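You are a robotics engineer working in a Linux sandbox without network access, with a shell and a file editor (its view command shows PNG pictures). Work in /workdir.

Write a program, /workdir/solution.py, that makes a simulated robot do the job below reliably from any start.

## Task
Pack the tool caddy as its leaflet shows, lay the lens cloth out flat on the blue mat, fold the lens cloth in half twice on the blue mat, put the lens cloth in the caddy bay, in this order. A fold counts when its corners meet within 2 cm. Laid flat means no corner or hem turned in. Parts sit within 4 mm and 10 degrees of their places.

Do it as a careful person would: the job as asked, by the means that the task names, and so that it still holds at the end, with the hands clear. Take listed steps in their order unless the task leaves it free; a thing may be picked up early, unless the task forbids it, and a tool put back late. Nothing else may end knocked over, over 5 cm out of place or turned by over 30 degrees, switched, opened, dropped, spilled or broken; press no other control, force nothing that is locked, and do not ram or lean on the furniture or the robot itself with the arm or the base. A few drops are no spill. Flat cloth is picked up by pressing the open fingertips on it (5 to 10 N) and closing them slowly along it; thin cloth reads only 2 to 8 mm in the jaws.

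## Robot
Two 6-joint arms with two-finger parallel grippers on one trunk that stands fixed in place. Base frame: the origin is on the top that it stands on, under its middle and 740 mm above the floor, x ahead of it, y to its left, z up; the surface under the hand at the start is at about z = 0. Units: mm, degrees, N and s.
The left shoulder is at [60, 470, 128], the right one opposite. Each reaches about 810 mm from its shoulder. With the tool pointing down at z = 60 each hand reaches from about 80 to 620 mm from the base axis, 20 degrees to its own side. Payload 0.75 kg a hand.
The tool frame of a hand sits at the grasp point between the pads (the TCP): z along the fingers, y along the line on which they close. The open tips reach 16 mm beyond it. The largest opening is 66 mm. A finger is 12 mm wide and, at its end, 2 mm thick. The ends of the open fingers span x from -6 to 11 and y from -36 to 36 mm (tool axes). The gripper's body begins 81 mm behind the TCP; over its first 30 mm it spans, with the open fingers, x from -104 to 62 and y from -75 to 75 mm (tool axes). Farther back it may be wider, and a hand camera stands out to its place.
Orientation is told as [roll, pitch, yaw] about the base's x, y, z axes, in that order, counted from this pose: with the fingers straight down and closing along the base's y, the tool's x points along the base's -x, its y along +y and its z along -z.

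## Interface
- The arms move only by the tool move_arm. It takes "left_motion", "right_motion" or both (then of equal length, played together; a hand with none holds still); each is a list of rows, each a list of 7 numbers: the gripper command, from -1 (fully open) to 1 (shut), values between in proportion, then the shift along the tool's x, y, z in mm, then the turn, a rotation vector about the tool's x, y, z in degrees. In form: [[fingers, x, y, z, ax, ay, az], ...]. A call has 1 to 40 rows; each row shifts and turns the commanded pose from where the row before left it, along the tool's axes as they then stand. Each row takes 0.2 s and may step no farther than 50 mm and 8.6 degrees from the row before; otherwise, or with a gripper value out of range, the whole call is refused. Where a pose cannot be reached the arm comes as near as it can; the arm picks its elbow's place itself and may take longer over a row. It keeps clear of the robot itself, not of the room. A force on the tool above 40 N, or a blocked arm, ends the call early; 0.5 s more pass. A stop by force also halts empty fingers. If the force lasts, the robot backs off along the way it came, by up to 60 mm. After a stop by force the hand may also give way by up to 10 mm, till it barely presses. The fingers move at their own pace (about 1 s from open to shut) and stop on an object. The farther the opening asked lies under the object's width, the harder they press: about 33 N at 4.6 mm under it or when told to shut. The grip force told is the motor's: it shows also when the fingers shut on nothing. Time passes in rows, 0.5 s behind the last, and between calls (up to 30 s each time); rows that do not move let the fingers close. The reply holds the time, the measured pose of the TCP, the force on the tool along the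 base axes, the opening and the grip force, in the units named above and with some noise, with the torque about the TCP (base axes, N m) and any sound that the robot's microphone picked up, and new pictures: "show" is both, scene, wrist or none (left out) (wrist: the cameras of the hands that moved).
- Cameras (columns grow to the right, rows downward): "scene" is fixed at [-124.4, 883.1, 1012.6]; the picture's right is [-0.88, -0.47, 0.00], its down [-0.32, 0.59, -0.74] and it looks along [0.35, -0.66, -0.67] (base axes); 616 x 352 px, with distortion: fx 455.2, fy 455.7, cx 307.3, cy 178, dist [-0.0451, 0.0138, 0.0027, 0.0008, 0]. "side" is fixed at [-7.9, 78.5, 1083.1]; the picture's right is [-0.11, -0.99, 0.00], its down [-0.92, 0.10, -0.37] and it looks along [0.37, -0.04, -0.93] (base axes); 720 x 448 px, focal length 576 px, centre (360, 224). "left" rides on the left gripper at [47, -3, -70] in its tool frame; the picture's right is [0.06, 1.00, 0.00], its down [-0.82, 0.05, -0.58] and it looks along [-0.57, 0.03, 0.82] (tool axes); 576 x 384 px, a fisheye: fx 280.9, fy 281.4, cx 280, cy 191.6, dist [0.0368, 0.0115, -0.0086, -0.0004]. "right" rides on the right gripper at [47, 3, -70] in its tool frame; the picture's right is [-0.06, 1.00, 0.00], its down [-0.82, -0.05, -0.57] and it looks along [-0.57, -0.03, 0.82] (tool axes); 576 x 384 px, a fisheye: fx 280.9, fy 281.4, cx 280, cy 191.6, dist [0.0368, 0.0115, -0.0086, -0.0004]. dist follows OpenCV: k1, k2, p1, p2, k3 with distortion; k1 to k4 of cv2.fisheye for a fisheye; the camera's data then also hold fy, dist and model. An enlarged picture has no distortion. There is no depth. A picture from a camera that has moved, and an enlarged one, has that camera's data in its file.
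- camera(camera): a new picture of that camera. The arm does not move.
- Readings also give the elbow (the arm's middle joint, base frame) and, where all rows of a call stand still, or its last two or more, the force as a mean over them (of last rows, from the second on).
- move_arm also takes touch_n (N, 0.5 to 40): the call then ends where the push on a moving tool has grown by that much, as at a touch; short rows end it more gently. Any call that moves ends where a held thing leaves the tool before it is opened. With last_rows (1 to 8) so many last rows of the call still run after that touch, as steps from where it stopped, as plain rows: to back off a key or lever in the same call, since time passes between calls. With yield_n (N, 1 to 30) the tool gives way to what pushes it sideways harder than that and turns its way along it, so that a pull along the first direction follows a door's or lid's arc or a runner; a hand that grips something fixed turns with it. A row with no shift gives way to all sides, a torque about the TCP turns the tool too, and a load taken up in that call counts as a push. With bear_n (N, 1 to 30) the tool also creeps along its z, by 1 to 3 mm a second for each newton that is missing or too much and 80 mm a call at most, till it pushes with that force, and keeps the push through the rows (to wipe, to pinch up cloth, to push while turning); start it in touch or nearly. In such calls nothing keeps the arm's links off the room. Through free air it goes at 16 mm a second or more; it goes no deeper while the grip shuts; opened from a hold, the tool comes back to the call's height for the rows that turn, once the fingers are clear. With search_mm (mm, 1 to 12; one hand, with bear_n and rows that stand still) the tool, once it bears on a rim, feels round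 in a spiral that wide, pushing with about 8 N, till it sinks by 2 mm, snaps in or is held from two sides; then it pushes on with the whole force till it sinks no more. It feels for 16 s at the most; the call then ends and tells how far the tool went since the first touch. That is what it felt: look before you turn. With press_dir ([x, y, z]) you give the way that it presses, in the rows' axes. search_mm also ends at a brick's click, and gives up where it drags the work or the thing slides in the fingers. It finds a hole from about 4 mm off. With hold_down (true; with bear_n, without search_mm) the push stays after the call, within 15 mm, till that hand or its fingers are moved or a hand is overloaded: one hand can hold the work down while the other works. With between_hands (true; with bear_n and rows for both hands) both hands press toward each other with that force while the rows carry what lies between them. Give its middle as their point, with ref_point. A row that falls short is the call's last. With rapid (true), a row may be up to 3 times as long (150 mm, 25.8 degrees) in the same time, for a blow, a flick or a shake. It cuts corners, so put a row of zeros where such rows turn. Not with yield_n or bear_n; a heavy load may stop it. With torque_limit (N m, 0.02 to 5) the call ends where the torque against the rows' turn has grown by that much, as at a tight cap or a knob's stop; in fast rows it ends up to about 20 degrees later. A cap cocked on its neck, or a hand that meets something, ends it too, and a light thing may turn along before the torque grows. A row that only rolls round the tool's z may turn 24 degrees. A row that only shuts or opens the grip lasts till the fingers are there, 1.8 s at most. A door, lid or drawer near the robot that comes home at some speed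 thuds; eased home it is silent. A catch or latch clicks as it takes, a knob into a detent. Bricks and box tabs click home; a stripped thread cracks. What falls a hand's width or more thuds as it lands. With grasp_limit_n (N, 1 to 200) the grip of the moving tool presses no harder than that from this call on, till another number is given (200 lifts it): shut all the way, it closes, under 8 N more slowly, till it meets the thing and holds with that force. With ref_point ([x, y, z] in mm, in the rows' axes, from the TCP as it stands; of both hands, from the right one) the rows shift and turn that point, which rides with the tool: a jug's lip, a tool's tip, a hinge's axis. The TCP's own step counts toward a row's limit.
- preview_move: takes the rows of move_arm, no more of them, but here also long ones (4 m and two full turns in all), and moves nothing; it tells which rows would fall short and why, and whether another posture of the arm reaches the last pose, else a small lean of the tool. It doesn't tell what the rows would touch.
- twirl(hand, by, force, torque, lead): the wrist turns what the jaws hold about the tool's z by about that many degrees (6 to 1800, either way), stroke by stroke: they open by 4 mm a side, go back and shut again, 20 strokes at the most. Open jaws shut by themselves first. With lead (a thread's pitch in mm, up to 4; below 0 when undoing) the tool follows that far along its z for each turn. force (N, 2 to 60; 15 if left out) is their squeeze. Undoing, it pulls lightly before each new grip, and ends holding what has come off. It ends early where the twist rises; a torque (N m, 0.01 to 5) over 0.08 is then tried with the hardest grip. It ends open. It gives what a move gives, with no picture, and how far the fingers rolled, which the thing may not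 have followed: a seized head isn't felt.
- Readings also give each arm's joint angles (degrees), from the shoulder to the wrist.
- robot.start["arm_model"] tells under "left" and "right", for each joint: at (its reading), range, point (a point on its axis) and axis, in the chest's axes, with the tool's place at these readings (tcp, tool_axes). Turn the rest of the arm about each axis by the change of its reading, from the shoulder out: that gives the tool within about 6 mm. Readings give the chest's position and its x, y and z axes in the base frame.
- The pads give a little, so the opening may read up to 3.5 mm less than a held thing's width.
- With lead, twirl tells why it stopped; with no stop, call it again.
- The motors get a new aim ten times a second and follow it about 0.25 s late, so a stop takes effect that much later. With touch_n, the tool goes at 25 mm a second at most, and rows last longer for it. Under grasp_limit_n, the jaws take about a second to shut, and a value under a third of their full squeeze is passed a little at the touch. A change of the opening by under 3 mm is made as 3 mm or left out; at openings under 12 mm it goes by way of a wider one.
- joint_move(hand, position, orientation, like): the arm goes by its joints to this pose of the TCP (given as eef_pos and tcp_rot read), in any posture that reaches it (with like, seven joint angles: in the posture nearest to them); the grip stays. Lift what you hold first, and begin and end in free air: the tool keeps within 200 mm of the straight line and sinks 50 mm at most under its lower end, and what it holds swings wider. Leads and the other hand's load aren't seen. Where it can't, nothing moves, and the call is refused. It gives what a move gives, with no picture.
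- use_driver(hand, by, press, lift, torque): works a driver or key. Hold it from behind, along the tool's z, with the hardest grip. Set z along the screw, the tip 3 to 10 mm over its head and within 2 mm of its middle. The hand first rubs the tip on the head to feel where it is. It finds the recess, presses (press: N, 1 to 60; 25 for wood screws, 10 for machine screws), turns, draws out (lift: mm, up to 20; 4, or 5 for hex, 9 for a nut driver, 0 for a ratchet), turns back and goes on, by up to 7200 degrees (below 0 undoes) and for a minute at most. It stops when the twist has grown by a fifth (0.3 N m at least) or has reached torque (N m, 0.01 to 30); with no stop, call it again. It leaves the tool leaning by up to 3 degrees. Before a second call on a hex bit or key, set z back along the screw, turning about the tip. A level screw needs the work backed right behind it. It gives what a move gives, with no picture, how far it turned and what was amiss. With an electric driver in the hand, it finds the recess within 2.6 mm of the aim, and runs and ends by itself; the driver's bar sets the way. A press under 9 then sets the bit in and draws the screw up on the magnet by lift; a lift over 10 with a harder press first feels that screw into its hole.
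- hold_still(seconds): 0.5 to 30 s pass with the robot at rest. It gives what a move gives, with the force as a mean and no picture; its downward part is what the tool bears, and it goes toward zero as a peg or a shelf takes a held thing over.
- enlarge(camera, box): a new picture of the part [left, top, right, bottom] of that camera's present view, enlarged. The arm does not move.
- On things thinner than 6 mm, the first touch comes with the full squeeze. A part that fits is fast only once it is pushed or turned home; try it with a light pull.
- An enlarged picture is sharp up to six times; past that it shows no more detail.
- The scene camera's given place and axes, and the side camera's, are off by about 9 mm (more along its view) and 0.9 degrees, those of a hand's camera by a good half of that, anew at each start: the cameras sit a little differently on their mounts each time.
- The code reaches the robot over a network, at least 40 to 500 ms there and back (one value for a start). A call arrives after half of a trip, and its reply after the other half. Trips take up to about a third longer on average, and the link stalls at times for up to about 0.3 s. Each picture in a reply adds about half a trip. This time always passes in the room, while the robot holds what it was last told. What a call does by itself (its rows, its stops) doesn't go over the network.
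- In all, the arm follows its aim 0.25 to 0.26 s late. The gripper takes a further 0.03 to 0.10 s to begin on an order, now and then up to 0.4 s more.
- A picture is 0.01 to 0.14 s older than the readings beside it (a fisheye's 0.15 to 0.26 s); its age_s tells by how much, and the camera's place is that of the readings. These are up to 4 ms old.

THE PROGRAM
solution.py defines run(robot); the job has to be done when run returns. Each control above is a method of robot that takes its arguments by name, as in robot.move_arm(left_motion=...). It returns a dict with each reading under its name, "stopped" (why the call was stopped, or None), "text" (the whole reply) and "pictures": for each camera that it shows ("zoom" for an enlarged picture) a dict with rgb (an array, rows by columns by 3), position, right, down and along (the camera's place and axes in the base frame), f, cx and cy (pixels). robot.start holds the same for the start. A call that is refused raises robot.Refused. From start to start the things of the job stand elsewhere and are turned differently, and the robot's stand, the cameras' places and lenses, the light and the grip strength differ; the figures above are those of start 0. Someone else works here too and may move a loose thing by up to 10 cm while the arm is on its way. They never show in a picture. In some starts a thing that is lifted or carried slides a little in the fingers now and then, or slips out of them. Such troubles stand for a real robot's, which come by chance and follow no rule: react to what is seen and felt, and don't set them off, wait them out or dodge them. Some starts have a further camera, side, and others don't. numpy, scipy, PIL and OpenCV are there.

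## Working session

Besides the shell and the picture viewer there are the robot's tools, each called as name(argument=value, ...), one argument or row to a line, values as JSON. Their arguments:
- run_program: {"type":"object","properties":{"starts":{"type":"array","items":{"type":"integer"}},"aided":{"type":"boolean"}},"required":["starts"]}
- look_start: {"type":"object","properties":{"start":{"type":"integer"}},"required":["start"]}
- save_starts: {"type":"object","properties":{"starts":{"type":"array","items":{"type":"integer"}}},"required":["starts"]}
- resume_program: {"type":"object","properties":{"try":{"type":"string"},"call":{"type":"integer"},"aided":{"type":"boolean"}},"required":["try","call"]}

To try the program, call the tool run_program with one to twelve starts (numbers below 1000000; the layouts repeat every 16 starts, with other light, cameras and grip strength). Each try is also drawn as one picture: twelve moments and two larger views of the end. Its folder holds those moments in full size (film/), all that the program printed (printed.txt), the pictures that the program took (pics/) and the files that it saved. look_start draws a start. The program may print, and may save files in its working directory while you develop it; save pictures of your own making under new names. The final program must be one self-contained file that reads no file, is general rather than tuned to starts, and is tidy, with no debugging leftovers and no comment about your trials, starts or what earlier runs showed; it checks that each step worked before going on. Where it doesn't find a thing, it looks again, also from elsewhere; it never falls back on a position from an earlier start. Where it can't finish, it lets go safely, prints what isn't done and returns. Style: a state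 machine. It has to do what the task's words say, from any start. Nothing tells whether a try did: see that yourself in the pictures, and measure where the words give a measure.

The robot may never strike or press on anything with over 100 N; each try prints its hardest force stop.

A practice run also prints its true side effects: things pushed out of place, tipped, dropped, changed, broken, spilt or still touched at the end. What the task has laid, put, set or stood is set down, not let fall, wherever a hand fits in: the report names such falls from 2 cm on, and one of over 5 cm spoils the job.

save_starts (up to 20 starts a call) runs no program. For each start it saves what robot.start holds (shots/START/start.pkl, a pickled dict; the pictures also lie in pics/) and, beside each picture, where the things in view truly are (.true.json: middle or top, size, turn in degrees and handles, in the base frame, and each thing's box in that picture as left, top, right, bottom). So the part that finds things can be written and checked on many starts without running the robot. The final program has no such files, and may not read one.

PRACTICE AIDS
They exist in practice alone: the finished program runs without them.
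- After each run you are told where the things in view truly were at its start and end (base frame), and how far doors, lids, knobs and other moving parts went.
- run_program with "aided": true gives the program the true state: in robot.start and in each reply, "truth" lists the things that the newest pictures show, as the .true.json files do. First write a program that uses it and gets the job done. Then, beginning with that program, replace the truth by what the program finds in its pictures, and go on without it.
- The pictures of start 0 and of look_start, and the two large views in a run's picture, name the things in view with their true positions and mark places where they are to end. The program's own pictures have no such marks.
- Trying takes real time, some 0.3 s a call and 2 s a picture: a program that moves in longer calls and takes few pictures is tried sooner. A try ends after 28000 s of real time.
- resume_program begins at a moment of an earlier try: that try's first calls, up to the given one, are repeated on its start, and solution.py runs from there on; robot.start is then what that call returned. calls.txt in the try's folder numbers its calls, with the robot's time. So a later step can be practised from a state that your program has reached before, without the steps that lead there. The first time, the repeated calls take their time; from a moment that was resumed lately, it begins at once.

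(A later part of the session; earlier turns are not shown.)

```bash
cd /workdir; cat src/i_hands.py src/k_main.py
```

```text
# ---------------------------------------------------------------- handling the cloth

def along(angle):
    """Level unit vector of a heading."""
    return about_z(angle)[:, 0]


def at_height(point, height):
    return np.array([point[0], point[1], height], float)


@dataclass
class Station:
    """A place for the middle of the fingertips, and the height of their lowest corner."""

    point: np.ndarray
    way: float                  # heading of the line on which the fingers close
    roll: float = 0.0           # of the fingers toward that heading
    opening: float = 0.0
    firm: bool = False          # the hand may not tilt any further to get there
    most_lean: float = 90.0
    lean_cost: float = 1.0

    def raised(self, height):
        return replace(self, point=self.point + height * UP)


def joined(*parts):
    """Tracks made of the given pieces, one after the other."""
    return {arm: [station for part in parts for station in part[arm]] for arm in parts[0]}


def first(tracks, count=1):
    return {arm: track[:count] for arm, track in tracks.items()}


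@dataclass
class Hold:
    """How a hand holds the cloth: to which side of the closing line its camera looks, and its lean that way."""

    arm: Arm
    side: int
    lean: float

    def pose(self, station):
        yaw = station.way + 90 * self.side
        outward = unit(((station.point - self.arm.shoulder) @ about_z(yaw))[:2])
        lean = np.clip(self.lean, -station.most_lean, station.most_lean)
        for extra in range(0, 1 if station.firm else 41, 2):
            pose = fingers_at(station.point, yaw, lean + 0.6 * extra * outward[0],
                              extra * outward[1] - self.side * station.roll, station.opening)
            if self.arm.at_ease(pose):
                break
        return pose


@dataclass
class Pinch:
    """The inner finger presses on the cloth and stays; the outer one sweeps the cloth up against it."""

    anchor: np.ndarray          # under the inner finger, at the height of the outer one
    way: float                  # heading from the outer finger to the inner one
    width: float
    depth: float                # of the anchor from the cloth's edge
    aside: float = 0.0          # how far to the left of a corner it lies, if it is near one
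    stack: float = 0.0          # how much higher the inner finger lies
    draw: float = 0.0           # how far the inner finger first draws the upper layer back from the edge

    @classmethod
    def at_edge(cls, point, way, depth, aside, stack, draw=0.0):
        """The pinch that begins with the outer finger beside the cloth, so that it gathers all layers."""
        return cls(point + about_z(way) @ (depth, aside, 0), way, depth + draw + 9 + 3 * (not aside), depth, aside, stack, draw)

    @classmethod
    def on_top(cls, outline, near, way, reach=60):
        """The pinch nearest to a point at which both fingertips come down on the cloth; None if there is none."""
        middles, half = near + level(grid(span(reach, 2), span(reach, 2)), 0), 16 * along(way)
        middles = middles[np.minimum(outline.depth(middles - half), outline.depth(middles + half)) > 9]
        if not len(middles):
            return None
        return cls(middles[np.linalg.norm(middles - near, axis=1).argmin()] + half, way, 32.0, 41.0)

    @property
    def middle(self):
        return self.anchor - along(self.way) * self.width / 2

    def margins(self, outline):
        """The depth and the place aside that this pinch has on an outline."""
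        inward, left = along(self.way), along(self.way + 90)
        depth = (self.anchor - outline.edge(self.anchor, -inward)) @ inward
        if not self.aside:
            return np.array([depth, 0.0])
        middle = self.anchor - inward * min(self.width, depth) / 2
        return np.array([depth, (middle - outline.edge(middle, -np.sign(self.aside) * left)) @ left])

    def fitted(self, outline, misses=0):
        """The same pinch on a new outline, deeper after misses; None if the cloth is no longer about there."""
        if not self.stack:
            inward = unit((outline.middle - self.middle) * (1, 1, 0))
            return self.on_top(outline, self.middle + 5 * bool(misses) * inward, self.way, 20)
        deeper = 4 * bool(misses)
        pinch = replace(self, anchor=self.anchor + np.sign(self.aside) * 8 * along(self.way + 90),
                        width=self.width + deeper, depth=self.depth + deeper)
        for _ in range(3):
            if outline.depth(pinch.anchor) < 0:
                return None
            shift = (pinch.depth, pinch.aside) - pinch.margins(outline)
            pinch = replace(pinch, anchor=pinch.anchor + about_z(self.way)[:, :2] @ shift)
        return pinch if np.linalg.norm(pinch.anchor - self.anchor) < 30 else None

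    def station(self, share=0.0, lift=0.0):
        """The fingers when they have closed by a share of the way."""
        width = self.width * (1 - share)
        slope = self.stack / max(width, 15.0)
        middle = self.anchor - along(self.way) * width / 2 * np.sqrt(1 - slope ** 2)
        return Station(middle + lift * UP, self.way, np.degrees(np.arcsin(slope)), width, firm=True,
                       lean_cost=8 if self.draw else 1)

    def shifted(self, inward):
        return replace(self, anchor=self.anchor + inward * along(self.way))

    @property
    def closing(self):
        """The stations from the first touch until the fingers are shut."""
        drawing = [self.shifted(by).station() for by in np.arange(0, self.draw, 2.5)]
        shares = np.linspace(0, 1, int(self.width / 4.5) + 1)
        return drawing + [self.shifted(self.draw).station(share) for share in shares]

    @property
    def lifted(self):
        """The shut fingers just off the table."""
        return self.shifted(self.draw if self.stack else -self.width / 2).station(1.0, 16)

    @property
    def stations(self):
        return [self.station(), self.station(1.0), self.station(lift=HOVER)]


@dataclass
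class Stroke:
    """One fingertip holds the upper layer down; the other slides away from it and smooths that layer."""

    end: np.ndarray             # where the cloth's edge is to lie, at the height of what it lies on
    way: float
    layers: int

    def station(self, width, lift=0.0):
        slope = 0.3 * LAYER * self.layers / max(width, 20.0)
        middle = self.end + along(self.way) * (10 - WIDEST + width / 2) + (0.55 * LAYER * self.layers + lift) * UP
        return Station(middle, self.way, np.degrees(np.arcsin(slope)), width, firm=True)

    @property
    def stations(self):
        return [self.station(12, HOVER), self.station(12), self.station(WIDEST), self.station(WIDEST, HOVER)]


HOVER = 45.0


def arm_gap(first, second):
    """Least distance between two arms, each given as (arm, tool pose, opening)."""
    forearms = []
    for arm, pose, _ in (first, second):
        joints = arm.calibration.joints(arm.side, pose)
        way = (about_z(joints[0]) @ about_y(joints[1] + joints[2]))[:, 2]
        forearms.append(pose[:3, 3] - HAND_LENGTH * pose[:3, 2] - np.linspace(0, FOREARM, 11)[:, None] * way)
    solids = [hand_solids(pose, opening) for _, pose, opening in (first, second)]
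    return min(clearance(hand_points(*first[1:]), solids[1]), clearance(forearms[0], solids[1]) - 32,
               clearance(forearms[1], solids[0]) - 32,
               np.linalg.norm(forearms[0][:, None] - forearms[1], axis=2).min() - 64)


class Hands:
    """Plans and plays what one hand, or both together, do with the cloth.

    A track is a list of stations; the tracks of both hands are equally long.
    """

    def __init__(self, place, large, small):
        self.place, self.large, self.small = place, large, small
        self.holds = {}

    def _options(self, arm, track, sides):
        """The holds with which an arm reaches all of a track, with their cost and poses."""
        for side, lean in itertools.product(sides, span(40, 4)):
            hold, poses = Hold(arm, side, lean), []
            for station in track:
                poses.append(hold.pose(station))
                if not arm.at_ease(poses[-1]):
                    break
            else:
                twists = [arm.twist(pose) for pose in poses]
                if np.abs(twists).max() < 163 and np.abs(np.diff(twists)).max() < 100:
                    tilt = max(180 - tilt_of(pose) for pose in poses)
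                    yield track[0].lean_cost * lean ** 2 + tilt ** 2 / 2 + abs(twists[0]), hold, poses

    def _room(self, arm, track, poses):
        return min(min(hand_gap(pose, station.opening, self.large, self.small) + 6, arm.foot_gap(pose, station.opening),
                       apply(pose, HAND_POINTS)[:, 2].min() - 4) for station, pose in zip(track, poses))

    def plan(self, *choices, sides=None):
        """Chooses the easiest holds for any of some sets of tracks, and tells for which; None if there are none."""
        plans = [(sum(option[0] for option in options), number, options) for number, tracks in enumerate(choices)
                 for options in itertools.product(*(self._options(arm, track, (sides[arm],) if sides else (1, -1))
                                                    for arm, track in tracks.items()))]
        plans.sort(key=lambda plan: plan[0])
        room = {}
        for margin in (18, 12, 7):
            for _, number, options in plans:
                tracks = choices[number]
                for _, hold, poses in options:
                    if id(hold) not in room:
                        room[id(hold)] = self._room(hold.arm, tracks[hold.arm], poses)
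                if min(room[id(hold)] for _, hold, _ in options) < margin:
                    continue
                moments = zip(*([(hold.arm, pose, station.opening) for station, pose in zip(tracks[hold.arm], poses)]
                                for _, hold, poses in options))
                if len(options) == 1 or all(arm_gap(*moment) > margin for moment in moments):
                    self.holds = {hold.arm: hold for _, hold, _ in options}
                    return number
        return None

    def lead(self, tracks, pace=18.0, shifts=None, **options):
        """Leads the hands along their tracks; where they press on something, shifted, and one row to a station."""
        paths = {arm: [arm.pose] for arm in tracks}
        grips = {arm: [arm.grip] for arm in tracks}
        for stations in zip(*tracks.values()):
            goals = {arm: (moved(self.holds[arm].pose(station), shifts[arm] if shifts else 0),
                           1 - 2 * station.opening / WIDEST) for arm, station in zip(tracks, stations)}
            count = 1 if shifts else max(max(len(arm.line(paths[arm][-1], pose, pace)), int(abs(grip - grips[arm][-1]) / 0.4))
                                         for arm, (pose, grip) in goals.items())
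            for arm, (pose, grip) in goals.items():
                paths[arm] += arm.line(paths[arm][-1], pose, pace, count=count)
                grips[arm] += np.linspace(grips[arm][-1], grip, count + 1)[1:].tolist()
        return self.place.follow({arm: path[1:] for arm, path in paths.items()}, free=not shifts,
                                 grips={arm: values[1:] for arm, values in grips.items()}, **options)

    def reach(self, stations):
        """Brings the hands to stations above the cloth, and gives the picture of each."""
        for arm, station in stations.items():
            pose = self.holds[arm].pose(station)
            arm.set_opening(station.opening)
            if np.linalg.norm(step_between(arm.pose, pose)) > 100:
                back = unit((arm.shoulder - station.point) * (1, 1, 0)) * 50 * (len(stations) > 1)
                self.place.travel(arm, arm.eased(moved(pose, back + 50 * UP)))
        self.lead({arm: [station] for arm, station in stations.items()}, 25, look=True)
        return {arm: self.place.look(arm) for arm in stations}

    def choose(self, track):
        """The nearest hand that can follow a track alone, with the other one out of its way; None if neither can."""
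        place = self.place
        for arm in sorted((place.left, place.right), key=lambda arm: np.linalg.norm(arm.tip - track[0].point)):
            if self.plan({arm: track}) is not None:
                place.make_room(arm, track[0].point)
                return arm
        return None

    def slide(self, arm, track):
        """Presses the fingertips on the cloth, and draws it along with them."""
        self.reach({arm: track[0].raised(HOVER)})
        self.lead({arm: [track[0].raised(2)]}, 10)
        path = arm.through([self.holds[arm].pose(station) for station in track[1:]], 10)
        self.place.follow({arm: [arm.pose] * 6 + path}, free=False, look=True, bear_n=4, press_dir=(-arm.pose[2, :3]).tolist())
        arm.lose_aim()
        self.place.move(arm, raised(arm.pose, HOVER), pace=10, free=False)

    def nudge(self, start, shift):
        """Draws a point of the upper layer along with shut fingers."""
        for firm, shoulder in itertools.product((True, False), (self.place.left.shoulder, self.place.right.shoulder)):
            track = [Station(point, heading(start - shoulder) + 90, firm=firm) for point in (start, start + shift)]
            arm = self.choose(track)
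            if arm:
                return self.slide(arm, track)

    def press(self, tracks, force):
        """Presses the fingertips on the cloth. Gives the shift with which each hand's command keeps that up."""
        self.lead({arm: [station.raised(6)] for arm, (station,) in tracks.items()}, 10)
        self.lead(tracks, shifts={arm: -(1 + 3 / arm.stiffness) * UP for arm in tracks})
        shifts = {arm: (arm.pose - self.holds[arm].pose(station))[:3, 3]
                  - np.clip(4.0, force / arm.stiffness, 12 / arm.stiffness) * UP for arm, (station,) in tracks.items()}
        self.lead(tracks, shifts=shifts)
        return shifts

    def pinch(self, pinches):
        """Gathers the cloth between the fingers and lifts it a little."""
        shifts = self.press({arm: [pinch.station()] for arm, pinch in pinches.items()}, 9.0)
        if any(pinch.stack for pinch in pinches.values()):
            count = max(len(pinch.closing) for pinch in pinches.values())
            self.lead({arm: ([pinch.station()] * count + pinch.closing)[-count:] for arm, pinch in pinches.items()},
                      shifts=shifts)
        else:
            self.place.grip(list(pinches), 0, rows=7)
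        self.lead({arm: [pinch.lifted] for arm, pinch in pinches.items()}, 8, look=True)

    def wipe(self, tracks, force):
        """Presses the fingertips on the cloth, leads them along their tracks there, and lifts them."""
        self.lead(tracks, shifts=self.press(first(tracks), force))
        self.lead({arm: [track[-1].raised(HOVER)] for arm, track in tracks.items()}, 9, look=True)

    def smooth(self, stroke):
        """Plays a stroke, if a hand can get there."""
        arm = self.choose(stroke.stations)
        if arm:
            self.reach({arm: stroke.station(12).raised(HOVER)})
            self.wipe({arm: [stroke.station(width) for width in np.linspace(12, WIDEST, 13)]}, 6.0)

    @property
    def holding(self):
        """The hands that have cloth between their shut fingers."""
        return [arm for arm in self.holds if arm.grip > 0.9 and 0.9 < arm.opening < 12]

    def withdraw(self):
        """Lifts the hands and takes them apart."""
        paths = {}
        for arm in self.holds:
            up = arm.eased(raised(arm.pose, max(10.0, 120 - arm.pose[2, 3])))
            back = arm.eased(moved(up, unit((arm.shoulder - up[:3, 3]) * (1, 1, 0)) * 50 + 20 * UP))
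            paths[arm] = arm.line(arm.pose, up, 0, count=4) + arm.line(up, back, 0, count=2)
        self.place.follow(paths)


# ---------------------------------------------------------------- the job

def let_go(place):
    """Opens the hands where they are, and lifts them clear."""
    for arm in (place.left, place.right):
        if arm.opening < WIDEST - 4:
            place.grip([arm], min(WIDEST, arm.opening + 14))
        place.move(arm, arm.eased(raised(arm.pose, max(0.0, 150 - arm.pose[2, 3]))), pace=12)


def run(robot):
    place = Workplace(robot)
    packing = Packing(place, then=lambda: cloth.find)
    cloth = Cloth(place, packing)
    try:
        place.get_ready()
        state = packing.survey
        while state:
            state = state()
    except (Failed, robot.Refused) as trouble:
        let_go(place)
        print(f"Not done: {trouble}.")
    else:
        print("The caddy is packed, and the folded cloth lies in its bay.")
```

```bash
cd /workdir; for s in 56 60 64 65 67; do echo "=== $s"; grep -v why runs/039_start$s/say.txt | awk '/fold_once/{f=1} f' | cut -c1-230 | head -60; done
```

```text
=== 56
[246] >> fold_once
[246]   plan 1 [('r', 1, -4), ('l', -1, 16)]
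[249]     lead r 240,42,49 o37.5 F1,4,1 l 451,13,50 o36.7 F1,-1,0 | 253,280,4 488,246,6 463,2,5 226,37,3 open 0.98 top 12
[249]     fitted [-1.3  2.1] G28 aside -12
[249]     fitted [ 2.7 -2.8] G28 aside 12
[252]     press r F-4,-11,8 off [0.6 0.6 1.4] tilt [0.6 0.1] l F-5,6,13 off [-0.1 -1.6  0.6] tilt [ 0.1 -0. ]
[254]     lead r 241,63,20 o1.6 F-2,-6,-1 l 455,28,19 o1.9 F-4,6,-1 | 256,279,4 491,241,6 463,29,17 240,60,37 open 0.91 top 37
[254]     pinch r at 242,64,2 G28 o1.6 l at 456,29,2 G28 o1.9
[255]     lead r 259,18,67 o1.6 F0,0,-1 l 476,18,66 o1.9 F5,-7,1 | 235,118,3 469,107,6 484,19,64 257,16,83 open 0.52 top 83
[256]     lead r 242,106,17 o1.6 F-3,-10,-1 l 458,82,14 o1.9 F0,-2,2 | 237,120,3 470,107,5 467,82,11 240,103,35 open 0.41 top 35
[257]     lead r 242,121,47 o28.6 F-2,-6,-1 l 457,99,46 o27.8 F-1,2,-2 | 236,120,3 470,107,4 464,112,21 229,120,5 open 0.51 top 21
[258]   plan None False
[258]   plan 0 [('l', -1, 0)]
[261]     lead l 240,84,51 o11.9 F0,2,-2 | 236,120,3 470,107,4 464,112,21 229,120,5 open 0.51 top 21
[264]     press l F-2,5,7 off [-0.5 -1.4  0.3] tilt [ 0.5 -0.2]
[266]     lead l 242,110,49 o65.9 F0,0,-1 | 236,120,3 470,107,4 464,112,21 229,118,4 open 0.51 top 21
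[266]     stroke layers 2 end 244,134,2 | 236,120,3 229,118,4
[266]   plan 0 [('l', -1, 4)]
[268]     lead l 456,60,52 o12.4 F3,-3,1 | 236,120,3 470,107,4 464,112,21 229,118,4 open 0.51 top 21
[271]     press l F-8,9,5 off [ 1.3 -1.2 -0.1] tilt [ 0.4 -0.5]
[273]     lead l 457,87,49 o65.6 F-1,0,-2 | 236,120,3 471,107,3 466,117,17 230,119,4 open 0.51 top 17
[273]     stroke layers 2 end 460,110,2 | 471,107,3 466,117,17
[274]     under 238,130,3 467,105,3
[274] << fold_once  t=803 cpu=1.5
[274] >> check_first_fold
[278]   overview area 0.526 in view 1.00 | true 236,120,3 471,107,3 466,117,17 230,119,4 open 0.51 top 17
[282] << check_first_fold shape 352,59 -0.7 [245.2 127.3] t=829 cpu=0.9
[282] >> fold_twice
[282]   plan 0 [('l', -1, -24), ('r', -1, 24)]
[285]     lead l 462,101,49 o40.5 F-1,1,-1 r 467,12,46 o37.5 F7,7,1 | 236,120,3 471,107,3 466,117,17 230,119,4 open 0.51 top 17
[285]     fitted [1.  0.5] G25 aside 18
[285]     fitted [-1.  -2.5] G28 aside -12
[288]     press l F-3,4,10 off [ 1.2 -1.   0.5] tilt [0.3 0.4] r F-6,-8,11 off [0.5 0.4 1.2] tilt [ 0.1 -0. ]
[290]     lead l 437,101,20 o7.3 F3,-3,0 r 447,9,20 o1.9 F2,2,-1 | 236,118,3 461,100,6 443,117,30 235,118,6 open 0.48 top 37
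[290]     pinch l at 444,101,2 G25 o7.3 r at 449,9,2 G28 o1.9
[291]     lead l 420,102,41 o7.3 F-1,-1,-1 r 427,13,42 o1.9 F3,4,-1 | 236,118,3 452,101,26 426,117,51 235,118,6 open 0.45 top 60
[291]     lifts clear False
[293] << fold_twice  t=864 cpu=0.9
[293] >> check_first_fold
[296]   overview area 0.526 in view 1.00 | true 236,118,3 464,101,3 465,114,17 235,118,6 open 0.52 top 22
[296] << check_first_fold shape 359,58 -1.8 [249.8 126.6] t=877 cpu=0.9
[296] >> fold_twice
[296]   plan 0 [('l', -1, -4), ('r', 1, -24)]
[299]     lead l 463,100,50 o41.0 F-5,4,-2 r 479,10,51 o36.7 F6,5,1 | 236,118,3 464,101,3 465,114,17 235,118,6 open 0.52 top 22
[299]     fitted [-1.5  1. ] G25 aside 18
[299]     fitted [-10.6  -3.7] G28 aside -12
[302]     press l F-9,8,9 off [ 0.1 -0.5  1. ] tilt [0.4 0.3] r F-9,-10,8 off [2.8 3.6 1.8] tilt [-0.4  0.5]
[304]     lead l 432,100,18 o1.6 F3,-3,-1 r 447,8,20 o1.9 F6,7,1 | 236,117,3 433,99,17 433,107,37 237,118,6 open 0.45 top 38
[304]     pinch l at 440,103,2 G25 o1.6 r at 449,7,2 G28 o1.9
[305]     lead l 419,102,40 o1.6 F-3,0,-2 r 438,12,42 o1.9 F0,1,-1 | 236,117,3 420,101,39 423,109,59 237,118,6 open 0.42 top 60
[305]     lifts clear True
[307]     lead l 257,105,16 o1.6 F2,-5,0 r 256,11,20 o1.9 F3,4,1 | 236,117,3 257,103,15 261,112,36 234,120,6 open 0.25 top 38
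[308]     lead l 242,107,48 o28.4 F2,0,0 r 240,9,48 o28.4 F2,2,-2 | 236,117,3 245,98,19 220,111,5 235,120,6 open 0.28 top 26
[309]   plan 0 [('l', 1, 0)]
[312]     lead l 277,106,52 o12.4 F1,-2,0 | 236,117,3 245,98,19 220,111,5 235,120,6 open 0.28 top 26
[315]     press l F-2,3,6 off [-0.2  1.  -1.4] tilt [-0.1 -0.2]
[317]     lead l 250,107,52 o65.9 F1,-1,-1 | 236,117,3 235,100,20 220,113,6 234,120,5 open 0.27 top 23
[317]     stroke layers 4 end 228,106,2 | 236,117,3 235,100,20 220,113,6 234,120,5
[317]   plan 0 [('l', 1, 0)]
[320]     lead l 277,9,52 o12.2 F2,-3,0 | 236,117,3 235,100,20 220,113,6 234,120,5 open 0.27 top 23
=== 60
[309] >> fold_once
[309]   plan 1 [('r', 1, 0), ('l', -1, 20)]
[312]     lead r 247,20,48 o37.4 F-3,-4,-1 l 457,11,50 o37.0 F-4,5,-2 | 236,257,4 477,244,3 470,2,12 234,14,3 open 0.99 top 12
[312]     fitted [-0.  -0.5] G28 aside -12
[312]     fitted [ 8.  -1.6] G28 aside 12
[315]     press r F-1,-2,12 off [0.5 0.8 0.1] tilt [ 0.3 -0. ] l F-3,1,16 off [-1.3  0.5  0.7] tilt [ 0.4 -0.5]
[317]     lead r 248,39,18 o1.9 F0,-2,0 l 468,27,18 o1.9 F4,-7,1 | 240,255,4 482,236,3 460,28,37 237,39,19 open 0.90 top 37
[317]     pinch r at 247,39,2 G28 o1.9 l at 468,27,2 G28 o1.9
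[318]     lead r 239,16,65 o1.9 F0,-1,-1 l 460,15,66 o1.9 F-5,6,-2 | 224,111,5 463,105,3 452,17,85 229,15,65 open 0.56 top 85
[319]     lead r 234,97,16 o1.9 F-3,-9,-1 l 452,83,10 o1.9 F-3,2,0 | 224,112,6 463,106,5 446,82,31 224,97,17 open 0.45 top 31
[320]     lead r 234,112,49 o28.3 F-1,-1,-1 l 453,98,47 o27.6 F2,0,0 | 224,112,6 463,106,3 456,114,3 224,103,19 open 0.51 top 19
[321]   plan 0 [('r', 1, -32)]
[323]     lead r 231,75,51 o12.2 F0,-6,-1 | 224,112,6 463,106,3 456,114,3 224,103,19 open 0.51 top 19
[326]     press r F-1,-7,7 off [ 0.5  4.3 -0.6] tilt [0.5 0.2]
[328]     lead r 232,102,52 o66.0 F-1,-8,-2 | 224,112,5 463,106,3 456,113,3 223,111,16 open 0.51 top 17
[328]     stroke layers 2 end 235,124,2 | 224,112,5 223,111,16
[328]   plan None False
[328]   plan 0 [('l', -1, 4)]
[331]     lead l 452,60,49 o11.5 F-1,3,0 | 224,112,5 463,106,3 456,113,3 223,111,16 open 0.51 top 17
[334]     press l F-3,3,10 off [-0.4  0.5 -0.4] tilt [ 0.3 -0.2]
[336]     lead l 454,87,51 o65.8 F4,-5,1 | 224,112,5 463,106,3 460,111,3 224,111,17 open 0.52 top 17
[336]     stroke layers 2 end 456,110,2 | 463,106,3 460,111,3
[337]     under 227,120,3 465,105,3
[337] << fold_once  t=1131 cpu=3.0
[337] >> check_first_fold
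[339]   overview area 0.526 in view 1.00 | true 223,112,5 462,106,3 459,111,3 223,111,17 open 0.52 top 17
[343] << check_first_fold shape 346,53 -1.4 [248.3 124.8] t=1149 cpu=1.0
[343] >> fold_twice
[343]   plan 0 [('l', -1, -28), ('r', -1, 24)]
[345]     lead l 457,91,50 o40.8 F-4,2,-2 r 465,5,54 o37.0 F-6,-6,-2 | 223,112,5 462,106,3 459,111,3 223,111,17 open 0.52 top 17
[345]     fitted [-0.5  0.5] G25 aside 18
[345]     fitted [-3.4  4.1] G28 aside -12
[348]     press l F-1,2,9 off [ 1.4 -0.3  0.3] tilt [0.3 0.4] r F-11,-12,9 off [0.6 0.8 0.2] tilt [ 0.4 -0.2]
[350]     lead l 430,92,22 o1.9 F0,-1,0 r 442,11,21 o1.7 F-2,-2,-2 | 223,108,4 450,101,3 432,102,31 226,106,15 open 0.47 top 38
[350]     pinch l at 436,92,2 G25 o1.9 r at 444,9,2 G28 o1.7
[351]     lead l 415,91,45 o1.9 F2,-4,0 r 423,9,44 o1.7 F-4,-1,-2 | 223,108,4 461,89,3 417,101,53 226,106,15 open 0.45 top 60
[351]     lifts clear False
[353] << fold_twice  t=1175 cpu=0.9
[353] >> check_first_fold
[355]   overview area 0.493 in view 1.00 | true 223,108,4 461,91,3 450,101,17 226,106,15 open 0.48 top 20
[355] << check_first_fold shape 342,52 0.1 [233.8 124.6] t=1183 cpu=0.3
[355] >> fold_twice
[355]   plan 0 [('l', -1, -16), ('r', 1, -16)]
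[358]     lead l 456,82,49 o40.8 F-2,3,-1 r 449,-5,48 o37.2 F0,0,-1 | 223,108,4 461,91,3 450,101,17 226,106,15 open 0.48 top 20
[358]     fitted [-1.5  4. ] G25 aside 18
[358]     fitted [1.5 0. ] G28 aside -12
[361]     press l F-1,2,10 off [ 0.6 -0.9  0.8] tilt [0.3 0.4] r F-8,-9,10 off [0.5 0.1 0.4] tilt [-0.3  0.2]
[363]     lead l 427,87,20 o1.9 F-2,1,-1 r 430,-5,23 o2.6 F-5,-4,-2 | 223,108,4 463,75,3 428,111,19 226,106,15 open 0.45 top 38
[363]     pinch l at 434,86,2 G25 o1.9 r at 430,-4,2 G28 o2.6
[364]     lead l 413,82,42 o1.9 F1,-1,0 r 407,-5,42 o2.6 F0,-1,-1 | 223,108,4 452,51,3 414,105,40 226,106,15 open 0.41 top 58
[364]     lifts clear False
[366] << fold_twice  t=1212 cpu=1.1
[366] >> check_first_fold
[368]   overview area 0.462 in view 1.00 | true 223,108,4 452,52,3 443,103,14 226,106,15 open 0.45 top 28
[368] << check_first_fold shape 334,51 -0.5 [218.1 125.6] t=1220 cpu=0.4
[368] >> fold_twice
[368]   plan 0 [('l', -1, -16), ('r', 1, -16)]
[371]     lead l 442,83,50 o41.0 F-4,3,-1 r 432,-4,47 o36.5 F-4,-3,-2 | 223,108,4 452,52,3 443,103,14 226,106,15 open 0.45 top 28
[371]     fitted [-6.5  0.6] G25 aside 18
[371]     fitted [-2.  2.] G28 aside -12
=== 64
[290] >> fold_once
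[290]   plan 1 [('r', -1, 4), ('l', -1, 4)]
[293]     lead r 243,69,48 o36.8 F-2,-7,-2 l 457,63,54 o36.8 F-2,2,1 | 231,306,12 468,298,3 469,55,12 231,66,3 open 0.99 top 13
[293]     fitted [1.5 1.5] G28 aside -12
[293]     fitted [ 3.  -1.5] G28 aside 12
[296]     press r F-7,-17,11 off [2.6 2.6 1.1] tilt [-0.5 -0.1] l F-2,3,16 off [-0.5 -1.6  0.8] tilt [ 0.3 -0.3]
[298]     lead r 246,91,18 o2.3 F2,5,1 l 462,80,18 o1.6 F2,-2,-1 | 234,304,12 474,293,3 474,79,19 231,90,15 open 0.90 top 30
[298]     pinch r at 245,90,2 G28 o2.3 l at 462,81,2 G28 o1.6
[299]     lead r 237,72,63 o2.3 F3,7,0 l 452,67,67 o1.6 F-2,2,0 | 223,162,11 461,156,3 464,66,68 222,71,60 open 0.55 top 79
[300]     lead r 234,148,12 o2.3 F2,8,1 l 449,131,12 o1.6 F0,0,1 | 222,162,11 460,157,3 461,130,14 219,148,11 open 0.43 top 24
[301]     lead r 233,163,52 o27.8 F-1,-6,-2 l 450,147,47 o27.8 F3,-2,0 | 222,163,10 460,157,3 460,160,16 223,156,16 open 0.52 top 19
[302]   plan None False
[302]   plan 0 [('l', -1, 0)]
[305]     lead l 232,123,51 o12.0 F0,-1,0 | 222,163,10 460,157,3 460,160,16 223,156,16 open 0.52 top 19
[308]     press l F-4,7,8 off [ 2.4 -3.2 -0.1] tilt [ 0.5 -0.2]
[310]     lead l 233,152,48 o66.0 F1,-1,-2 | 222,165,7 460,157,3 461,162,15 218,165,9 open 0.52 top 16
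[310]     stroke layers 2 end 235,175,2 | 222,165,7 218,165,9
[310]   plan 0 [('l', -1, 0)]
[312]     lead l 446,108,48 o11.7 F4,-2,0 | 222,165,7 460,157,3 461,162,15 218,165,9 open 0.52 top 16
[315]     press l F-8,8,4 off [ 1.6 -1.3  0.3] tilt [ 0.2 -0.4]
[317]     lead l 450,136,48 o65.8 F5,-4,1 | 222,164,7 460,157,3 463,162,11 219,165,9 open 0.52 top 15
[317]     stroke layers 2 end 451,160,2 | 460,157,3 463,162,11
[318]     under 228,172,3 459,155,3
[318] << fold_once  t=886 cpu=1.9
[318] >> check_first_fold
[321]   overview area 0.535 in view 1.00 | true 222,164,7 460,157,3 463,162,11 219,165,9 open 0.52 top 15
[325] << check_first_fold shape 344,108 0.7 [244.7 128.3] t=910 cpu=1.0
[325] >> fold_twice
[325]   plan 0 [('l', -1, 0), ('r', -1, 36)]
[328]     lead l 461,142,48 o40.7 F-2,1,-1 r 459,59,48 o36.8 F-4,-3,-2 | 222,164,7 460,157,3 463,162,11 219,165,9 open 0.52 top 15
[328]     fitted [-0.5  3. ] G25 aside 18
[328]     fitted [1.4 6. ] G28 aside -12
[331]     press l F2,0,15 off [-0.1 -0.6  0.8] tilt [0.1 0.3] r F-8,-9,6 off [5.  6.7 1. ] tilt [ 0.6 -1. ]
[333]     lead l 432,146,15 o2.1 F5,-4,0 r 445,65,19 o8.3 F-2,-1,-1 | 222,163,7 464,151,3 435,167,14 222,162,8 open 0.50 top 32
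[333]     pinch l at 439,147,2 G25 o2.1 r at 443,65,2 G28 o8.3
[334]     lead l 418,143,40 o2.1 F2,-1,0 r 420,61,42 o8.3 F6,7,0 | 222,163,7 462,132,3 420,164,39 222,162,8 open 0.47 top 55
[334]     lifts clear False
[336] << fold_twice  t=945 cpu=1.1
[336] >> check_first_fold
[340]   overview area 0.508 in view 1.00 | true 223,163,7 463,138,3 452,164,3 223,162,9 open 0.50 top 22
[340] << check_first_fold shape 343,109 0.1 [234.7 129.1] t=964 cpu=0.9
[340] >> fold_twice
[340]   plan 0 [('l', -1, 0), ('r', -1, 32)]
[344]     lead l 454,145,49 o40.9 F-2,2,0 r 451,52,53 o36.6 F-7,-7,-2 | 223,163,7 463,138,3 452,164,3 223,162,9 open 0.50 top 22
[344]     fitted [-10.5   3.5] G25 aside 18
[344]     fitted [ 1.5 11. ] G28 aside -12
[347]     press l F-2,2,12 off [0.9 0.1 1.5] tilt [0.1 0.1] r F-3,-4,7 off [1.3 3.5 0.7] tilt [ 0.5 -0.7]
[349]     lead l 417,147,18 o1.8 F0,-1,1 r 431,63,22 o8.7 F-2,-2,-1 | 223,163,7 460,136,4 418,166,24 223,162,8 open 0.47 top 37
[349]     pinch l at 424,147,2 G25 o1.8 r at 431,62,2 G28 o8.7
[350]     lead l 412,140,41 o1.8 F0,-3,0 r 408,53,43 o8.7 F3,5,0 | 223,163,7 457,123,3 413,159,46 223,162,9 open 0.46 top 59
[350]     lifts clear False
[352] << fold_twice  t=1002 cpu=1.2
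[352] >> check_first_fold
[356]   overview area 0.487 in view 1.00 | true 223,163,7 457,124,3 445,160,3 223,162,9 open 0.49 top 26
[356] << check_first_fold shape 336,109 0.2 [221.3 129.4] t=1020 cpu=0.9
[356] >> fold_twice
[356]   plan 0 [('l', -1, 0), ('r', -1, 24)]
[360]     lead l 437,147,49 o40.7 F1,-1,-1 r 435,44,50 o36.8 F-1,0,-1 | 223,163,7 457,124,3 445,160,3 223,162,9 open 0.49 top 26
[360]     fitted [ 3. -7.] G25 aside 18
[360]     fitted [ 4. 11.] G28 aside -12
=== 65
[238] >> fold_once
[238]   plan 0 [('l', -1, 0), ('r', -1, 8)]
[241]     lead l 245,-23,50 o37.0 F-2,6,-2 r 458,-29,49 o36.7 F2,1,-1 | 230,214,9 469,204,3 467,-38,12 232,-32,3 open 0.99 top 13
[241]     fitted [ 1.  -0.5] G28 aside -12
[241]     fitted [ 2.5 -0.5] G28 aside 12
[244]     press l F0,1,17 off [ 0.3 -0.6 -0.3] tilt [0.3 0.1] r F0,1,17 off [0.3 0.5 1.1] tilt [-0.2 -0.2]
[246]     lead l 245,-6,17 o8.4 F0,0,0 r 460,-11,18 o1.4 F-5,-6,-2 | 231,213,9 472,200,3 463,-12,18 234,-10,25 open 0.91 top 30
[246]     pinch l at 245,-6,2 G28 o8.4 r at 461,-11,2 G28 o1.4
[247]     lead l 237,-28,64 o8.4 F-1,4,-2 r 452,-26,63 o1.4 F4,6,0 | 210,73,9 447,76,3 455,-27,64 226,-32,72 open 0.56 top 76
[248]     lead l 221,63,11 o8.4 F0,-3,0 r 435,61,11 o1.4 F6,6,1 | 211,74,8 447,76,3 437,59,12 209,58,19 open 0.44 top 33
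[249]     lead l 220,78,47 o28.0 F0,-2,0 r 436,77,51 o28.3 F5,7,1 | 210,73,7 447,76,3 443,65,8 211,74,18 open 0.47 top 29
[250]   plan 0 [('l', -1, 0)]
[253]     lead l 220,42,50 o12.0 F-1,3,-2 | 210,73,7 447,76,3 443,65,8 211,74,18 open 0.47 top 29
[256]     press l F-3,7,7 off [ 1.6 -1.7 -0.9] tilt [ 0.6 -0. ]
[258]     lead l 220,68,50 o65.8 F0,-2,-1 | 209,74,5 447,76,3 443,66,8 209,76,12 open 0.47 top 28
[258]     stroke layers 2 end 220,91,2 | 209,74,5 209,76,12
[258]   plan 0 [('l', -1, 8)]
[260]     lead l 436,38,52 o11.5 F-3,2,-1 | 209,74,5 447,76,3 443,66,8 209,76,12 open 0.47 top 28
[263]     press l F-4,5,5 off [ 3.  -3.1 -0.7] tilt [ 0.4 -0.3]
[265]     lead l 437,65,48 o66.1 F3,-3,1 | 209,74,5 447,76,3 448,63,3 209,75,12 open 0.48 top 27
[265]     stroke layers 2 end 436,88,2 | 447,76,3 448,63,3
[266]     under 212,87,3 446,84,3
[266] << fold_once  t=757 cpu=1.1
[266] >> check_first_fold
[268]   overview area 0.495 in view 1.00 | true 209,74,5 447,76,3 448,63,3 209,75,12 open 0.48 top 27
[272] << check_first_fold shape 332,18 0.9 [243.5 119.9] t=769 cpu=0.4
[272] >> fold_twice
[272]   plan 0 [('l', -1, -24), ('r', 1, -20)]
[274]     lead l 440,58,49 o40.9 F-1,0,0 r 459,-10,48 o37.2 F6,6,1 | 209,74,5 447,76,3 448,63,3 209,75,12 open 0.48 top 27
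[274]     fitted [ 3.5 -0.9] G25 aside 18
[274]     fitted [-10.8  -9.2] G28 aside -12
[277]     press l F-2,4,10 off [ 1.  -1.9  0.6] tilt [0.2 0.4] r F-8,-8,7 off [1.7 1.8 1.7] tilt [-0.3  0.5]
[279]     lead l 417,56,19 o7.0 F0,-2,-1 r 429,-20,21 o2.5 F1,1,-2 | 209,71,6 441,65,4 420,66,27 211,66,13 open 0.45 top 35
[279]     pinch l at 424,56,2 G25 o7.0 r at 429,-20,2 G28 o2.5
[280]     lead l 398,57,42 o7.0 F-2,2,0 r 418,-12,42 o2.5 F0,0,0 | 209,71,6 443,59,3 402,66,49 211,66,13 open 0.44 top 56
[280]     lifts clear False
[282] << fold_twice  t=795 cpu=1.0
[282] >> check_first_fold
[284]   overview area 0.486 in view 1.00 | true 209,71,6 447,60,3 444,63,11 211,66,13 open 0.47 top 25
[284] << check_first_fold shape 331,17 4.7 [237.5 123. ] t=805 cpu=0.4
[284] >> fold_twice
[284]   plan 0 [('l', -1, -24), ('r', 1, -20)]
[287]     lead l 443,48,49 o40.9 F-3,2,-1 r 444,-25,51 o37.2 F-2,-1,-1 | 209,71,6 447,60,3 444,63,11 211,66,13 open 0.47 top 25
[287]     fitted [-5.2  2.1] G25 aside 18
[287]     fitted [-8.5 -0.2] G28 aside -12
[290]     press l F-6,6,8 off [ 2.4 -3.   1.2] tilt [0.6 0.7] r F-9,-9,8 off [3.8 1.4 1.4] tilt [-0.5  0.6]
[292]     lead l 410,47,18 o6.4 F3,-4,0 r 416,-25,22 o2.2 F0,1,0 | 209,71,6 409,60,16 412,58,31 211,66,13 open 0.43 top 51
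[292]     pinch l at 417,47,2 G25 o6.4 r at 416,-26,2 G28 o2.2
[293]     lead l 401,44,41 o6.2 F-1,1,-2 r 404,-28,44 o2.2 F3,3,0 | 209,71,6 401,57,35 404,55,53 211,66,13 open 0.40 top 72
[293]     lifts clear False
[295] << fold_twice  t=836 cpu=1.2
[295] >> check_first_fold
[297]   overview area 0.456 in view 1.00 | true 209,71,6 428,57,10 433,59,19 211,66,13 open 0.45 top 35
[297] << check_first_fold shape 325,16 5.1 [227.6 121.1] t=845 cpu=0.4
[297] >> fold_twice
[297]   plan 0 [('l', -1, -24), ('r', 1, -24)]
[300]     lead l 431,45,50 o40.9 F-3,2,-1 r 437,-15,50 o37.5 F-1,-1,-1 | 209,71,6 428,57,10 433,59,19 211,66,13 open 0.45 top 35
[300]     fitted [-5.5  5.5] G25 aside 18
[300]     fitted [-9.5 -6.4] G28 aside -12
[303]     press l F-6,7,9 off [ 1.8 -0.3  0.5] tilt [0.4 0.7] r F-8,-9,9 off [3.  1.5 1.7] tilt [-0.4  0.7]
=== 67
[313] >> fold_once
[313]   plan 1 [('r', 1, 0), ('l', -1, 20)]
[316]     lead r 247,19,48 o36.8 F-2,-4,-2 l 457,16,49 o36.8 F-4,7,-2 | 228,257,4 469,254,3 467,9,12 232,10,3 open 0.99 top 12
[316]     fitted [-1.5  1. ] G28 aside -12
[316]     fitted [ 6.  -0.4] G28 aside 12
[319]     press r F-4,-10,12 off [1.3 1.2 0.7] tilt [0.4 0.2] l F-4,5,16 off [-1.7 -1.4  0.2] tilt [ 0.4 -0.5]
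[321]     lead r 248,42,17 o1.9 F1,6,0 l 464,33,21 o1.9 F-4,6,-2 | 233,254,4 475,246,3 474,34,20 234,40,17 open 0.91 top 32
[321]     pinch r at 246,40,2 G28 o1.9 l at 463,34,2 G28 o1.9
[322]     lead r 232,19,61 o1.9 F1,2,0 l 452,20,68 o1.9 F4,-6,2 | 227,115,4 465,105,3 462,20,67 218,18,61 open 0.55 top 79
[323]     lead r 234,100,10 o1.9 F1,0,-1 l 451,75,14 o1.9 F1,-3,1 | 228,116,3 465,105,3 462,75,13 220,100,10 open 0.42 top 26
[324]     lead r 237,115,50 o28.2 F-1,-4,-2 l 451,92,51 o27.8 F1,-1,1 | 228,116,4 465,105,3 460,113,15 222,110,22 open 0.52 top 22
[325]   plan None False
[325]   plan 0 [('l', -1, 0)]
[328]     lead l 233,79,49 o11.8 F2,-4,0 | 228,116,4 465,105,3 460,113,15 222,110,22 open 0.52 top 22
[331]     press l F-1,0,9 off [0.1 0.4 0. ] tilt [ 0.1 -0. ]
[333]     lead l 235,107,49 o65.9 F-1,0,-1 | 228,116,3 465,105,3 460,113,15 221,115,11 open 0.52 top 16
[333]     stroke layers 2 end 237,127,2 | 228,116,3 221,115,11
[333]   plan 0 [('l', -1, 4)]
[335]     lead l 446,57,48 o12.5 F-4,5,-3 | 228,116,3 465,105,3 460,113,15 221,115,11 open 0.52 top 16
[338]     press l F-5,5,7 off [-0.1  0.3 -0.3] tilt [ 0.2 -0.2]
[340]     lead l 451,83,49 o65.9 F-3,4,-2 | 228,116,3 465,105,3 462,116,10 222,115,11 open 0.53 top 16
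[340]     stroke layers 2 end 453,104,2 | 465,105,3 462,116,10
[341]     under 227,124,3 464,99,3
[341] << fold_once  t=876 cpu=3.4
[341] >> check_first_fold
[344]   overview area 0.535 in view 1.00 | true 228,116,3 465,105,3 462,116,10 222,115,11 open 0.53 top 16
[348] << check_first_fold shape 346,56 -1.7 [247.8 127.1] t=899 cpu=1.1
[348] >> fold_twice
[348]   plan 0 [('l', -1, -8), ('r', 1, -20)]
[351]     lead l 457,98,48 o41.0 F-4,3,-2 r 462,6,49 o37.4 F-5,-4,-2 | 228,116,3 465,105,3 462,116,10 222,115,11 open 0.53 top 16
[351]     fitted [1.1 4.5] G25 aside 18
[351]     fitted [-2.1 -2.4] G28 aside -12
[354]     press l F-11,9,10 off [ 0.8 -0.3  0.2] tilt [0.5 0.4] r F-10,-10,10 off [ 0.3 -0.3  1.2] tilt [-0.3  0.3]
[356]     lead l 431,102,18 o2.2 F4,-3,-1 r 440,6,19 o1.9 F5,6,1 | 229,108,4 466,90,3 432,108,17 232,108,13 open 0.46 top 37
[356]     pinch l at 439,102,2 G25 o2.2 r at 441,6,2 G28 o1.9
[357]     lead l 415,98,40 o2.2 F5,-4,0 r 423,7,38 o1.9 F5,4,0 | 229,108,4 466,81,3 416,105,39 232,108,13 open 0.45 top 57
[357]     lifts clear False
[359] << fold_twice  t=931 cpu=1.1
[359] >> check_first_fold
[363]   overview area 0.488 in view 1.00 | true 228,108,4 467,86,3 453,107,4 231,108,13 open 0.49 top 22
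[363] << check_first_fold shape 346,54 1.2 [229.3 125.2] t=950 cpu=0.8
[363] >> fold_twice
[363]   plan 0 [('l', -1, -28), ('r', -1, 20)]
[367]     lead l 460,83,48 o41.0 F0,-1,0 r 446,-4,49 o37.1 F-4,-3,-2 | 228,108,4 467,86,3 453,107,4 231,108,13 open 0.49 top 22
[367]     fitted [-10.6   6.3] G25 aside 18
[367]     fitted [4.3 8.1] G28 aside -12
[370]     press l F-8,7,8 off [ 3.1 -3.1  2. ] tilt [0.3 0.4] r F-9,-10,9 off [0.6 3.1 0.8] tilt [ 0.3 -0.5]
[372]     lead l 423,89,21 o1.9 F2,-3,-1 r 432,4,17 o2.2 F6,7,0 | 228,108,5 470,79,3 423,107,19 231,107,14 open 0.46 top 30
[372]     pinch l at 429,89,2 G25 o1.9 r at 434,4,2 G28 o2.2
[373]     lead l 415,81,43 o1.9 F-1,-4,-1 r 406,-4,39 o2.2 F6,8,0 | 228,108,5 458,51,3 416,99,40 232,107,14 open 0.43 top 51
[373]     lifts clear False
[375] << fold_twice  t=985 cpu=1.3
[375] >> check_first_fold
[379]   overview area 0.461 in view 1.00 | true 229,108,5 458,52,3 441,104,3 232,107,13 open 0.46 top 26
[379] << check_first_fold shape 338,54 2.2 [213.7 125.6] t=1003 cpu=0.9
[379] >> fold_twice
[379]   plan 0 [('l', -1, -32), ('r', -1, 20)]
[383]     lead l 439,83,50 o41.0 F-4,2,-1 r 436,-6,50 o37.1 F-2,-2,-2 | 229,108,5 458,52,3 441,104,3 232,107,13 open 0.46 top 26
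[383]     fitted [-5.1  3.8] G25 aside 18
[383]     fitted [ 4.  14.2] G28 aside -12
```

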